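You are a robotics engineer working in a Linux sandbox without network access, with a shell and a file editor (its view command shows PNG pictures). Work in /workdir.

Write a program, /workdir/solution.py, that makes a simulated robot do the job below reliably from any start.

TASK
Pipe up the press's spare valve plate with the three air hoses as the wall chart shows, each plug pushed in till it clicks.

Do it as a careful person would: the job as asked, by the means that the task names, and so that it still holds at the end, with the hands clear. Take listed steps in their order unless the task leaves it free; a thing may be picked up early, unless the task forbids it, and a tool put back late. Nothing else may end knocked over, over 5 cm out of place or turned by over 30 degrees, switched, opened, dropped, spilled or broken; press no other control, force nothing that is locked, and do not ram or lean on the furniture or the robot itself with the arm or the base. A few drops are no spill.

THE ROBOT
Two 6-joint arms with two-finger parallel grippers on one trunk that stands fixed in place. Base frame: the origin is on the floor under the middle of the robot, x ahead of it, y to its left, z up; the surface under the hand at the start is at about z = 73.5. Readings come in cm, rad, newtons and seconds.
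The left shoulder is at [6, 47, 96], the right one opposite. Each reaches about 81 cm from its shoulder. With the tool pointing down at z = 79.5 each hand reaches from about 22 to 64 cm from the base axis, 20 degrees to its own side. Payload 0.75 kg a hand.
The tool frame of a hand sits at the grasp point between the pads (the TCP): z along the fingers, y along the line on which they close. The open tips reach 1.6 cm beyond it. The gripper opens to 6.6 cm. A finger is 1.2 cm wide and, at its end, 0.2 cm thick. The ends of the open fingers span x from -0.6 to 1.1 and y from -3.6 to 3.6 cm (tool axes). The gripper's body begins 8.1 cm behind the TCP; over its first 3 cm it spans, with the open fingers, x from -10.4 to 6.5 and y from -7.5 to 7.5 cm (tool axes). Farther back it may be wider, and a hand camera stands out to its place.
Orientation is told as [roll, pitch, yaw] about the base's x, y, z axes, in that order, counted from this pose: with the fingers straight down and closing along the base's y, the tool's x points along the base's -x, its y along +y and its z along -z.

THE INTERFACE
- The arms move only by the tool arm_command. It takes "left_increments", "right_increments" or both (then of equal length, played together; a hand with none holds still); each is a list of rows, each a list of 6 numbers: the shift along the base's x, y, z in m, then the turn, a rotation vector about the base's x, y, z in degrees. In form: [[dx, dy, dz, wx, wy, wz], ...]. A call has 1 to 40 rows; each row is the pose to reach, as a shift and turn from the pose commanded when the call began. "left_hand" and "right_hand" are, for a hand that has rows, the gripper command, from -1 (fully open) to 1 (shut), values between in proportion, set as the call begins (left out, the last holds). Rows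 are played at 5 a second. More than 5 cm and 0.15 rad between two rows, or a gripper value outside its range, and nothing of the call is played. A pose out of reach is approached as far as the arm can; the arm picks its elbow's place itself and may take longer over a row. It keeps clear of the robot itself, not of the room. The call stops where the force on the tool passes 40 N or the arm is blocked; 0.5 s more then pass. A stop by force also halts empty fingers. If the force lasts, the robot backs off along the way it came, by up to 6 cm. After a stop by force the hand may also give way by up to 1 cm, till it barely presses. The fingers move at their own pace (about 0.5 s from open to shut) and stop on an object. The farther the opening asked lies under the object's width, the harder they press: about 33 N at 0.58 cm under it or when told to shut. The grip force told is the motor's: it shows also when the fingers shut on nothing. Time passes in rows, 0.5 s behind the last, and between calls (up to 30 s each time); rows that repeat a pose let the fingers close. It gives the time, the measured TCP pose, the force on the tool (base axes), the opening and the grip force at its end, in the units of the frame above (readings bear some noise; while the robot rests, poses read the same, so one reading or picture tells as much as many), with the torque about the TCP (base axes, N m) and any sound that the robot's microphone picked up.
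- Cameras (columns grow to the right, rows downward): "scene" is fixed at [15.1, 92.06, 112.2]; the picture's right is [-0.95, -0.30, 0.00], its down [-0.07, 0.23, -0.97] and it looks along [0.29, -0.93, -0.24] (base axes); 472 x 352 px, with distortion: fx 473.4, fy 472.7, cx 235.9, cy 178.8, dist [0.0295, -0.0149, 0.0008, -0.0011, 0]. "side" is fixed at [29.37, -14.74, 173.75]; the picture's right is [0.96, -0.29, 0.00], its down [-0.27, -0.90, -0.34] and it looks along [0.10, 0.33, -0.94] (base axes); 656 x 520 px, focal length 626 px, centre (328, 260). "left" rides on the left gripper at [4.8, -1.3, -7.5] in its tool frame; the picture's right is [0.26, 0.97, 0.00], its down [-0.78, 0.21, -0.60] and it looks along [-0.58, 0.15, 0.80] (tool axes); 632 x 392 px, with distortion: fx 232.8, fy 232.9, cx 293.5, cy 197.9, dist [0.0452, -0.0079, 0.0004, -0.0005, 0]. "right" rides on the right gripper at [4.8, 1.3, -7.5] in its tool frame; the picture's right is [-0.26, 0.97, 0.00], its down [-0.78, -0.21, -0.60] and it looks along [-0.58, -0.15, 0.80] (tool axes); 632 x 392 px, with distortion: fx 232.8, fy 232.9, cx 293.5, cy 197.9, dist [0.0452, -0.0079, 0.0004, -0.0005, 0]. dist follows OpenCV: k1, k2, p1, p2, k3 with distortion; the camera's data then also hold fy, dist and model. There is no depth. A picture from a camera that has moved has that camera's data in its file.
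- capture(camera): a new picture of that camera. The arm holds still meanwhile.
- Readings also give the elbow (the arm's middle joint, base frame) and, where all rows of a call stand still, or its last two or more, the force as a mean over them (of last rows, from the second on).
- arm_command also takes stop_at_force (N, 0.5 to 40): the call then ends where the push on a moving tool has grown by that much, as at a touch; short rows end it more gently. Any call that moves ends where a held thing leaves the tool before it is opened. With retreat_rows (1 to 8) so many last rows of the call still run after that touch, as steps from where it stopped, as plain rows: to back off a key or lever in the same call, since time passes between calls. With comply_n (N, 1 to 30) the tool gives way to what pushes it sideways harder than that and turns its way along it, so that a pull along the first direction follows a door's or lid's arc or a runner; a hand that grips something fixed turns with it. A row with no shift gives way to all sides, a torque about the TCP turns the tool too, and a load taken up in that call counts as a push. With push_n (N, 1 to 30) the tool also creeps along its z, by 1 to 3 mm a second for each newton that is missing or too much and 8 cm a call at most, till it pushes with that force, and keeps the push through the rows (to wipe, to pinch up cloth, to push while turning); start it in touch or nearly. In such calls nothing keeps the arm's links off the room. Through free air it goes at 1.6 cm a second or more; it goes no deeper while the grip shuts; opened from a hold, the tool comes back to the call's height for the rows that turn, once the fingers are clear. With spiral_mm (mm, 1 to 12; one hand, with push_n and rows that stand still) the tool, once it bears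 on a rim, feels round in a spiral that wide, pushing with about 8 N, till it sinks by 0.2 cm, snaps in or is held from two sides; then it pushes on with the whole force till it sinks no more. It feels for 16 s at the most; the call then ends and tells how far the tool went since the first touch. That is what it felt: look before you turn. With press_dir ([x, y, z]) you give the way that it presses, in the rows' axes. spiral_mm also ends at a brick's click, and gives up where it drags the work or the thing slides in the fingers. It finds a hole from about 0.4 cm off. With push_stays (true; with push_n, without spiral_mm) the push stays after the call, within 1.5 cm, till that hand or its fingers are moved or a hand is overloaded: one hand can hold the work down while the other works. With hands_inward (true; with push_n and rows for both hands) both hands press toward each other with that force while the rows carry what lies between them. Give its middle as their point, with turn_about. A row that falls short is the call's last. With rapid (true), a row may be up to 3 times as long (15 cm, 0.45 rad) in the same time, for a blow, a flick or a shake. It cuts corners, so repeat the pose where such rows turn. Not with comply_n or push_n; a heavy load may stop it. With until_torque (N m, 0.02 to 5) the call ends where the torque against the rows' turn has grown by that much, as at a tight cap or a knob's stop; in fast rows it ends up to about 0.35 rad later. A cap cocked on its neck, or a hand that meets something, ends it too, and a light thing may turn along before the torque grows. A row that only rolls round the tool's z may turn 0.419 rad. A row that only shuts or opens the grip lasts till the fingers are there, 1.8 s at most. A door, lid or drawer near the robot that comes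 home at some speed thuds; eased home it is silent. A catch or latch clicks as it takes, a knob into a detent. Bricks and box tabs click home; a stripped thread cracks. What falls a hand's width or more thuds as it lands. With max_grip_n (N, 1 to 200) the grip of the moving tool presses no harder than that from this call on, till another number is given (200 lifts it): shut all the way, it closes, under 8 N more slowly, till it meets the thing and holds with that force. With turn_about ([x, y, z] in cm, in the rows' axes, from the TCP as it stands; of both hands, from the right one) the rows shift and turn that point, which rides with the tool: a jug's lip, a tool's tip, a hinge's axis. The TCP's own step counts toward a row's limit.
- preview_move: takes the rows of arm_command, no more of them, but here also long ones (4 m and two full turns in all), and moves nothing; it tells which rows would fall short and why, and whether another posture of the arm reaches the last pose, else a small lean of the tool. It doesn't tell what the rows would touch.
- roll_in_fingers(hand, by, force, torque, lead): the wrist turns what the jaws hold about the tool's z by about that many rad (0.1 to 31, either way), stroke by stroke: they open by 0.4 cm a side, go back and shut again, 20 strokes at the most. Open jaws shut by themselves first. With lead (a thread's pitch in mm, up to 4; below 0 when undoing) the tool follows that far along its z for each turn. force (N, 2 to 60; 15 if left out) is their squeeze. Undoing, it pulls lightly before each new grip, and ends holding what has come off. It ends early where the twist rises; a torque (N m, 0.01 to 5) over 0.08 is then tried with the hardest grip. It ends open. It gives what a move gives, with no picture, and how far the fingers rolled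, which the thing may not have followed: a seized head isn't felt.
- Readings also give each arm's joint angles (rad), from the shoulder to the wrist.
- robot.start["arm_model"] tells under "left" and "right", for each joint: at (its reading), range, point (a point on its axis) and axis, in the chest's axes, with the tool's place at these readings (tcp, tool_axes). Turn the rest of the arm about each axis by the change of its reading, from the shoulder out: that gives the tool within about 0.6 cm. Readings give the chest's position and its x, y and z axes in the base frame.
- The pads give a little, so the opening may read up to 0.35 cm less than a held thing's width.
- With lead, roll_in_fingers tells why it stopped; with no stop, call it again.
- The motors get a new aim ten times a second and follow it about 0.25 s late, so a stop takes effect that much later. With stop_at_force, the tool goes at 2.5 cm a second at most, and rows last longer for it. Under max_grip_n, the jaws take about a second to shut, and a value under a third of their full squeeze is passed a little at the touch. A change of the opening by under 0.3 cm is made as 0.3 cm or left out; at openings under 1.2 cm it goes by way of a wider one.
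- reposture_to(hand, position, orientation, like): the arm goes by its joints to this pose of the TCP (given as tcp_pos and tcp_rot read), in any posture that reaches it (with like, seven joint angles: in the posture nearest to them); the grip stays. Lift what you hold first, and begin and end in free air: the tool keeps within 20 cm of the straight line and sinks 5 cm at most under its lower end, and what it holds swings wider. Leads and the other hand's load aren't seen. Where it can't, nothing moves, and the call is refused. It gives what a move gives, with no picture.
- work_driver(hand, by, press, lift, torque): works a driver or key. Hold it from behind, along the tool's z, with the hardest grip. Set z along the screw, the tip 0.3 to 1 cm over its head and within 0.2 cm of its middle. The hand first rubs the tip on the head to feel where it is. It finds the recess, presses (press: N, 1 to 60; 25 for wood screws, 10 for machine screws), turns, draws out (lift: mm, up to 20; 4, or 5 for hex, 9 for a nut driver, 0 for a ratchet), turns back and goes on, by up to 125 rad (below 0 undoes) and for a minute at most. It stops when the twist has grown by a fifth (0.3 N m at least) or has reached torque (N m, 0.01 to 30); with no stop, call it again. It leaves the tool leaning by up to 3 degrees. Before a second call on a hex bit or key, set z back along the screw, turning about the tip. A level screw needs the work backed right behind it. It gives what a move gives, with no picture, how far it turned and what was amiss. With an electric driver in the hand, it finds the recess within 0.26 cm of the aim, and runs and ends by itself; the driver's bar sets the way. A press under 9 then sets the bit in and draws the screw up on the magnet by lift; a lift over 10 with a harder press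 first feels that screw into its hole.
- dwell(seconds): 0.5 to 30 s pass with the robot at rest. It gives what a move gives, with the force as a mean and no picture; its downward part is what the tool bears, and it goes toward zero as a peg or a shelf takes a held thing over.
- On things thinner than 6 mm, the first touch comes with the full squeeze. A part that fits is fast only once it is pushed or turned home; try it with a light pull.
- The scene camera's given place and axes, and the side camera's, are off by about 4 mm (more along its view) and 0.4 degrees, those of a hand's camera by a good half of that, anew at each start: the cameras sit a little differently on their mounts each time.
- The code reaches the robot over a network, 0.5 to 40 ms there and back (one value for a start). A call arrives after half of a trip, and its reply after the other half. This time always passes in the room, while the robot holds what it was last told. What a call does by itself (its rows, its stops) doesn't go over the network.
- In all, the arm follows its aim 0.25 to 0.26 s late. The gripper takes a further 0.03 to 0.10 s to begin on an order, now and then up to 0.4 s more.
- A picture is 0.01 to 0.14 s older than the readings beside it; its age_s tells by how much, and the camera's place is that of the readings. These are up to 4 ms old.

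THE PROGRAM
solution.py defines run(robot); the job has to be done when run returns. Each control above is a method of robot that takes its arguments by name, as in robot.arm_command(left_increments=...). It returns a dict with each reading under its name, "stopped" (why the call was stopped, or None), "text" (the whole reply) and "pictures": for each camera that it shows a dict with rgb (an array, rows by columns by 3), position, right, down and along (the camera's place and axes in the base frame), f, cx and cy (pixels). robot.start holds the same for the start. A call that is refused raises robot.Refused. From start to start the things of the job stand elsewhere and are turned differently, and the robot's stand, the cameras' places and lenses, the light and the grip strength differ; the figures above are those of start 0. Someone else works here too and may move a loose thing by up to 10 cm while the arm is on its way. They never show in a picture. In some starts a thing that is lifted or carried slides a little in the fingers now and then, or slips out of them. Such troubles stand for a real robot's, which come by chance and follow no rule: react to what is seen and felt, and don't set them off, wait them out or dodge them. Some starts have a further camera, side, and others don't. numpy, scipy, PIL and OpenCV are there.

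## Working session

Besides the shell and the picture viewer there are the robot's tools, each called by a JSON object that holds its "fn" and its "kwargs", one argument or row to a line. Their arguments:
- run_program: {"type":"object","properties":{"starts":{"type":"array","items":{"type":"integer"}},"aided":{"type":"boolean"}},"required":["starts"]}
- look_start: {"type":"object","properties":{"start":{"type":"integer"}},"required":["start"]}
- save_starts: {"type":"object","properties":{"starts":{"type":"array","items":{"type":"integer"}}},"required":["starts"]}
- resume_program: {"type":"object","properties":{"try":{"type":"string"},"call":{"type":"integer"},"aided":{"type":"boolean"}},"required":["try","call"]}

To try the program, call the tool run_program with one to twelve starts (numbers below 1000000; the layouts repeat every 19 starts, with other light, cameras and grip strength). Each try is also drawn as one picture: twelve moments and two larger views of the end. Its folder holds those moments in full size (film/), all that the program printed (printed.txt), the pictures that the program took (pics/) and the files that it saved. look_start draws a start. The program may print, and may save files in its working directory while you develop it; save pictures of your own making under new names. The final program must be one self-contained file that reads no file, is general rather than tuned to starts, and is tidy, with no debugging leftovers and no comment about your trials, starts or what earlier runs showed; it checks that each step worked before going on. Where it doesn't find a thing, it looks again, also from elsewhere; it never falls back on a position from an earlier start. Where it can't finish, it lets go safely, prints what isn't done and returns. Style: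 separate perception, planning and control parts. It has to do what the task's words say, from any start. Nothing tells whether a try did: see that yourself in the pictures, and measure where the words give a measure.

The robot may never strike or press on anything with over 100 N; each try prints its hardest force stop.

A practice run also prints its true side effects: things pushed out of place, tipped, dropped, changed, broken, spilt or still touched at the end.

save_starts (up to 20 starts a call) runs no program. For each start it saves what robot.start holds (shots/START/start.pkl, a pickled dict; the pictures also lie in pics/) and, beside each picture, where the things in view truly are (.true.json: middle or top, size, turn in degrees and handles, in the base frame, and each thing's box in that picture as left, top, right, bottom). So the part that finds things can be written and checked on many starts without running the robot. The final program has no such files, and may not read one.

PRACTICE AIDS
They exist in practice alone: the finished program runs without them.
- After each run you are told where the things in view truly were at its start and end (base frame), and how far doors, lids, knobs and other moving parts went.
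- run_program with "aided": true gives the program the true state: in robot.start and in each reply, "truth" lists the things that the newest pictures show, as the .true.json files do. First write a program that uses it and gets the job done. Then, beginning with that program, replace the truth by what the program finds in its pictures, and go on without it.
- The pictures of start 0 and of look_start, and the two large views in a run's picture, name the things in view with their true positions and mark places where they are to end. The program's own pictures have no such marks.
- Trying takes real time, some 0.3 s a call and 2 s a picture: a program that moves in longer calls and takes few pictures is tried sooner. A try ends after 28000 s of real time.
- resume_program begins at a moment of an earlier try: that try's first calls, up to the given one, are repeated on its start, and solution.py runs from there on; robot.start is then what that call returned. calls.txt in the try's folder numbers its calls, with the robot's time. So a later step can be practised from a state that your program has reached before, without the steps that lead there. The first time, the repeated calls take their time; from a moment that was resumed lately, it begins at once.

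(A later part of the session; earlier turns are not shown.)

{"fn": "run_program", "kwargs": {
  "starts": [527737,569956,612175,654394,696613,738832,781051]
}}

```text
start 527737: the program ran to its end; ended at 591 s after 493 calls; force stops 0; side effects: none; picture: runs/029_start527737/film.png
truly, at the start (base frame, cm): red air hose middle [30.7, 20.4, 73.9]; red hose plug middle [41.9, 21.4, 74.2], turned -114.0 degrees; red hose plug middle [37.5, 11.4, 74.2], turned -114.0 degrees; blue air hose middle [28.5, 38.2, 73.9]; blue hose plug middle [39.7, 36.9, 74.2], turned -125.0 degrees; blue hose plug middle [33.4, 28.0, 74.2], turned -125.0 degrees; yellow air hose middle [27.7, -2.3, 73.9]; yellow hose plug middle [35.4, 5.9, 74.2], turned -73.0 degrees; yellow hose plug middle [38.7, -4.6, 74.2], turned -73.0 degrees; cork filler middle [18.5, 54.8, 75.1], turned 0.0 degrees; chestnut lift middle [25.1, 63.5, 75.2], turned 0.0 degrees
truly, at the end (base frame, cm): red air hose middle [39.8, 31.0, 76.9]; red hose plug middle [49.6, 36.0, 78.0], turned -89.0 degrees; red hose plug middle [49.6, 26.0, 78.0], turned -90.0 degrees; blue air hose middle [40.0, 13.4, 77.0]; blue hose plug middle [49.6, 21.0, 78.0], turned -90.0 degrees; blue hose plug middle [49.6, 6.0, 78.0], turned -90.0 degrees; yellow air hose middle [40.7, 6.0, 76.9]; yellow hose plug middle [49.6, 16.0, 78.0], turned -89.0 degrees; yellow hose plug middle [49.6, -4.0, 78.0], turned -90.0 degrees; white flannel cloth middle [35.6, -50.0, 75.7], its own corners [[35.2, -50.7, 73.6], [43.8, -59.8, 73.6], [35.6, -56.0, 79.6], [33.1, -36.5, 73.6]], 30% lying open; cork filler middle [18.5, 54.8, 75.1], turned 0.0 degrees; chestnut lift middle [25.1, 63.5, 75.2], turned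 0.0 degrees; ribbed heel tip middle [17.5, 63.5, 75.3], turned -90.0 degrees
All six plugs are home.

start 569956: the program ran to its end; ended at 655 s after 517 calls; force stops 0; side effects: none; picture: runs/029_start569956/film.png
truly, at the start (base frame, cm): red air hose middle [30.2, 19.1, 73.9]; red hose plug middle [40.9, 22.8, 74.2], turned -100.0 degrees; red hose plug middle [38.9, 11.9, 74.2], turned -100.0 degrees; blue air hose middle [25.6, 36.4, 73.9]; blue hose plug middle [36.8, 38.0, 74.2], turned -111.0 degrees; blue hose plug middle [32.8, 27.7, 74.2], turned -111.0 degrees; yellow air hose middle [24.0, 1.8, 73.9]; yellow hose plug middle [35.0, 4.3, 74.2], turned -106.0 degrees; yellow hose plug middle [31.9, -6.2, 74.2], turned -106.0 degrees
truly, at the end (base frame, cm): red air hose middle [39.8, 31.1, 76.9]; red hose plug middle [49.6, 36.0, 78.0], turned -90.0 degrees; red hose plug middle [49.6, 26.0, 78.0], turned -90.0 degrees; blue air hose middle [40.0, 13.4, 76.9]; blue hose plug middle [49.6, 21.0, 78.0], turned -90.0 degrees; blue hose plug middle [49.6, 6.0, 78.0], turned -90.0 degrees; yellow air hose middle [40.6, 6.1, 76.8]; yellow hose plug middle [49.6, 16.0, 78.0], turned -89.0 degrees; yellow hose plug middle [49.6, -4.0, 78.0], turned -91.0 degrees; white flannel cloth middle [35.6, -50.0, 75.7], its own corners [[35.2, -50.7, 73.6], [43.8, -59.8, 73.6], [35.6, -56.0, 79.6], [33.1, -36.5, 73.6]], 30% lying open; cork filler middle [18.5, 54.8, 75.1], turned 0.0 degrees; chestnut lift middle [25.1, 63.5, 75.2], turned 0.0 degrees
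All six plugs are home.

start 612175: the program ran to its end; ended at 592 s after 514 calls; force stops 0; side effects: none; picture: runs/029_start612175/film.png
truly, at the start (base frame, cm): red air hose middle [32.3, -4.1, 74.1]; red hose plug middle [42.7, -2.0, 74.2], turned -110.0 degrees; red hose plug middle [41.0, -11.0, 74.3], turned -100.0 degrees; blue air hose middle [33.6, 18.5, 73.9]; blue hose plug middle [43.7, 23.4, 74.2], turned -93.0 degrees; blue hose plug middle [43.1, 12.4, 74.2], turned -93.0 degrees; yellow air hose middle [34.6, -12.3, 73.9]; yellow hose plug middle [44.2, -6.4, 74.2], turned -88.0 degrees; yellow hose plug middle [44.6, -17.4, 74.2], turned -88.0 degrees
truly, at the end (base frame, cm): red air hose middle [39.8, 21.0, 76.9]; red hose plug middle [49.6, 26.0, 78.0], turned -90.0 degrees; red hose plug middle [49.6, 16.0, 78.0], turned -90.0 degrees; blue air hose middle [40.1, 3.3, 76.9]; blue hose plug middle [49.6, 11.0, 78.0], turned -90.0 degrees; blue hose plug middle [49.6, -4.0, 78.0], turned -90.0 degrees; yellow air hose middle [40.6, -4.0, 76.9]; yellow hose plug middle [49.6, 6.0, 78.0], turned -90.0 degrees; yellow hose plug middle [49.6, -14.0, 78.0], turned -91.0 degrees; cork filler middle [18.5, 44.8, 75.1], turned 0.0 degrees; chestnut lift middle [25.1, 53.5, 75.2], turned 0.0 degrees; soling parts board middle [13.5, 55.0, 74.2], turned -90.0 degrees; white flannel cloth middle [35.6, -60.0, 75.7], its own corners [[35.2, -60.7, 73.6], [43.8, -69.8, 73.6], [35.6, -66.0, 79.6], [33.1, -46.5, 73.6]], 30% lying open; star nut middle [32.5, 65.5, 74.4], turned 90.0 degrees; right-foot leather outsole middle [13.5, 64.0, 75.1], turned 0.0 degrees
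All six plugs are home.

start 654394: the program ran to its end; ended at 522 s after 432 calls; force stops 0; side effects: none; picture: runs/029_start654394/film.png
truly, at the start (base frame, cm): red air hose middle [27.0, 6.4, 73.9]; red hose plug middle [32.7, 16.2, 74.2], turned -60.0 degrees; red hose plug middle [38.3, 6.7, 74.2], turned -59.0 degrees; blue air hose middle [25.9, 29.7, 73.9]; blue hose plug middle [36.6, 33.2, 74.2], turned -101.0 degrees; blue hose plug middle [34.6, 22.4, 74.2], turned -101.0 degrees; yellow air hose middle [26.3, -11.9, 73.9]; yellow hose plug middle [31.5, -2.0, 74.2], turned -57.0 degrees; yellow hose plug middle [37.5, -11.2, 74.2], turned -57.0 degrees; cork filler middle [18.5, 49.8, 75.1], turned 0.0 degrees
truly, at the end (base frame, cm): red air hose middle [39.8, 26.0, 76.9]; red hose plug middle [49.6, 31.0, 78.0], turned -90.0 degrees; red hose plug middle [49.6, 21.0, 78.0], turned -90.0 degrees; blue air hose middle [40.1, 8.5, 76.7]; blue hose plug middle [49.6, 16.0, 78.0], turned -90.0 degrees; blue hose plug middle [49.6, 1.0, 78.0], turned -91.0 degrees; yellow air hose middle [40.6, 1.0, 77.1]; yellow hose plug middle [49.6, 11.0, 78.0], turned -90.0 degrees; yellow hose plug middle [49.6, -9.0, 78.0], turned -90.0 degrees; cork filler middle [18.5, 49.8, 75.1], turned 0.0 degrees; white flannel cloth middle [35.6, -55.0, 75.7], its own corners [[35.2, -55.7, 73.6], [43.8, -64.8, 73.6], [35.6, -61.0, 79.6], [33.1, -41.5, 73.6]], 30% lying open; chestnut lift middle [25.1, 58.5, 75.2], turned 0.0 degrees; ribbed heel tip middle [17.5, 58.5, 75.3], turned -90.0 degrees; soling parts board middle [13.5, 60.0, 74.2], turned -90.0 degrees
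All six plugs are home.

start 696613: the program ran to its end; ended at 555 s after 467 calls; force stops 0; side effects: none; picture: runs/029_start696613/film.png
truly, at the start (base frame, cm): red air hose middle [38.0, 13.5, 73.9]; red hose plug middle [47.9, 19.0, 74.2], turned -91.0 degrees; red hose plug middle [47.8, 8.0, 74.2], turned -91.0 degrees; blue air hose middle [29.0, 28.7, 73.9]; blue hose plug middle [39.1, 33.8, 74.2], turned -92.0 degrees; blue hose plug middle [38.7, 22.8, 74.2], turned -92.0 degrees; yellow air hose middle [33.2, -5.1, 73.9]; yellow hose plug middle [44.3, -7.1, 74.2], turned -130.0 degrees; yellow hose plug middle [37.2, -15.6, 74.2], turned -130.0 degrees; cork filler middle [23.5, 49.8, 75.1], turned 0.0 degrees
truly, at the end (base frame, cm): red air hose middle [44.8, 26.1, 76.9]; red hose plug middle [54.6, 31.0, 78.0], turned -90.0 degrees; red hose plug middle [54.6, 21.0, 78.0], turned -90.0 degrees; blue air hose middle [45.1, 8.3, 76.6]; blue hose plug middle [54.6, 16.0, 78.0], turned -89.0 degrees; blue hose plug middle [54.6, 1.0, 78.0], turned -91.0 degrees; yellow air hose middle [45.6, 1.1, 77.2]; yellow hose plug middle [54.6, 11.0, 78.0], turned -90.0 degrees; yellow hose plug middle [54.6, -9.0, 78.0], turned -90.0 degrees; cork filler middle [23.5, 49.8, 75.1], turned 0.0 degrees; white flannel cloth middle [40.6, -55.0, 75.7], its own corners [[40.2, -55.7, 73.6], [48.8, -64.8, 73.6], [40.6, -61.0, 79.6], [38.1, -41.5, 73.6]], 30% lying open; chestnut lift middle [30.1, 58.5, 75.2], turned 0.0 degrees; ribbed heel tip middle [22.5, 58.5, 75.3], turned -90.0 degrees; soling parts board middle [18.5, 60.0, 74.2], turned -90.0 degrees
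All six plugs are home.

start 738832: the program ran to its end; ended at 518 s after 450 calls; force stops 0; side effects: none; picture: runs/029_start738832/film.png
truly, at the start (base frame, cm): red air hose middle [35.6, 12.5, 74.1]; red hose plug middle [46.7, 17.5, 74.2], turned -91.0 degrees; red hose plug middle [44.0, 4.8, 74.3], turned -102.0 degrees; blue air hose middle [26.2, 21.2, 73.9]; blue hose plug middle [35.6, 27.4, 74.2], turned -83.0 degrees; blue hose plug middle [36.4, 17.3, 74.3], turned -82.0 degrees; yellow air hose middle [38.8, 2.8, 73.9]; yellow hose plug middle [46.8, 10.4, 74.2], turned -77.0 degrees; yellow hose plug middle [50.0, -0.6, 74.2], turned -80.0 degrees; cork filler middle [23.5, 54.8, 75.1], turned 0.0 degrees
truly, at the end (base frame, cm): red air hose middle [44.8, 31.0, 76.9]; red hose plug middle [54.6, 36.0, 78.0], turned -90.0 degrees; red hose plug middle [54.6, 26.0, 78.0], turned -90.0 degrees; blue air hose middle [45.0, 13.5, 77.0]; blue hose plug middle [54.6, 21.0, 78.0], turned -90.0 degrees; blue hose plug middle [54.6, 6.0, 78.0], turned -90.0 degrees; yellow air hose middle [45.7, 6.0, 77.0]; yellow hose plug middle [54.6, 16.0, 78.0], turned -89.0 degrees; yellow hose plug middle [54.6, -4.0, 78.0], turned -91.0 degrees; white flannel cloth middle [40.6, -50.0, 75.7], its own corners [[40.2, -50.7, 73.6], [48.8, -59.8, 73.6], [40.6, -56.0, 79.6], [38.1, -36.5, 73.6]], 30% lying open; cork filler middle [23.5, 54.8, 75.1], turned 0.0 degrees; chestnut lift middle [30.1, 63.5, 75.2], turned 0.0 degrees; ribbed heel tip middle [22.5, 63.5, 75.3], turned -90.0 degrees
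All six plugs are home.

start 781051: the program ran to its end; ended at 583 s after 480 calls; force stops 0; side effects: none; picture: runs/029_start781051/film.png
truly, at the start (base frame, cm): red air hose middle [36.4, 15.0, 73.9]; red hose plug middle [47.7, 14.2, 74.2], turned -124.0 degrees; red hose plug middle [41.6, 5.0, 74.2], turned -123.0 degrees; blue air hose middle [29.7, 19.1, 74.1]; blue hose plug middle [39.7, 24.1, 74.2], turned -90.0 degrees; blue hose plug middle [39.4, 14.7, 74.3], turned -84.0 degrees; yellow air hose middle [36.7, -8.6, 73.9]; yellow hose plug middle [45.5, -1.6, 74.2], turned -81.0 degrees; yellow hose plug middle [47.3, -12.5, 74.2], turned -81.0 degrees
truly, at the end (base frame, cm): red air hose middle [44.8, 26.0, 76.9]; red hose plug middle [54.6, 31.0, 78.0], turned -90.0 degrees; red hose plug middle [54.6, 21.0, 78.0], turned -90.0 degrees; blue air hose middle [45.1, 8.4, 76.6]; blue hose plug middle [54.6, 16.0, 78.0], turned -90.0 degrees; blue hose plug middle [54.6, 1.0, 78.0], turned -91.0 degrees; yellow air hose middle [45.6, 1.0, 77.2]; yellow hose plug middle [54.6, 11.0, 78.0], turned -89.0 degrees; yellow hose plug middle [54.6, -9.0, 78.0], turned -90.0 degrees; cork filler middle [23.5, 49.8, 75.1], turned 0.0 degrees; white flannel cloth middle [40.6, -55.0, 75.7], its own corners [[40.2, -55.7, 73.6], [48.8, -64.8, 73.6], [40.6, -61.0, 79.6], [38.1, -41.5, 73.6]], 30% lying open; chestnut lift middle [30.1, 58.5, 75.2], turned 0.0 degrees; ribbed heel tip middle [22.5, 58.5, 75.3], turned -90.0 degrees; soling parts board middle [18.5, 60.0, 74.2], turned -90.0 degrees
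All six plugs are home.
```

View /workdir/runs/028_start485518/film.png

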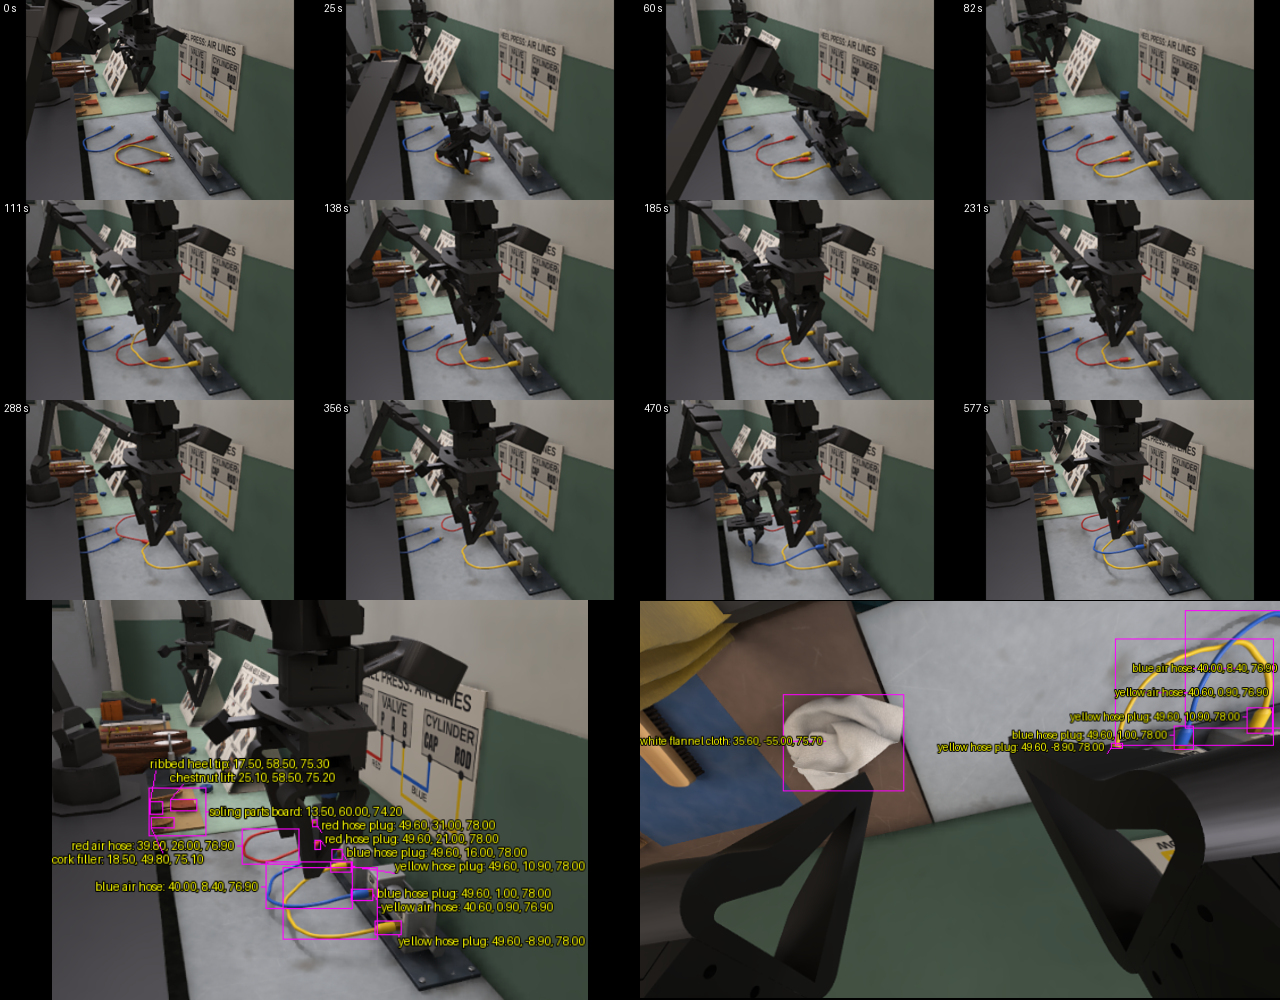

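```bash
cd /workdir && md5sum solution.py runs/028_start21109/solution.py runs/029_start781051/solution.py && cat runs/02[89]_start*/printed.txt | sort | uniq -c
```

```text
033a9250f408ba523b9b1eab1f8902b2  solution.py
033a9250f408ba523b9b1eab1f8902b2  runs/028_start21109/solution.py
033a9250f408ba523b9b1eab1f8902b2  runs/029_start781051/solution.py
     19 All six plugs are home.
```

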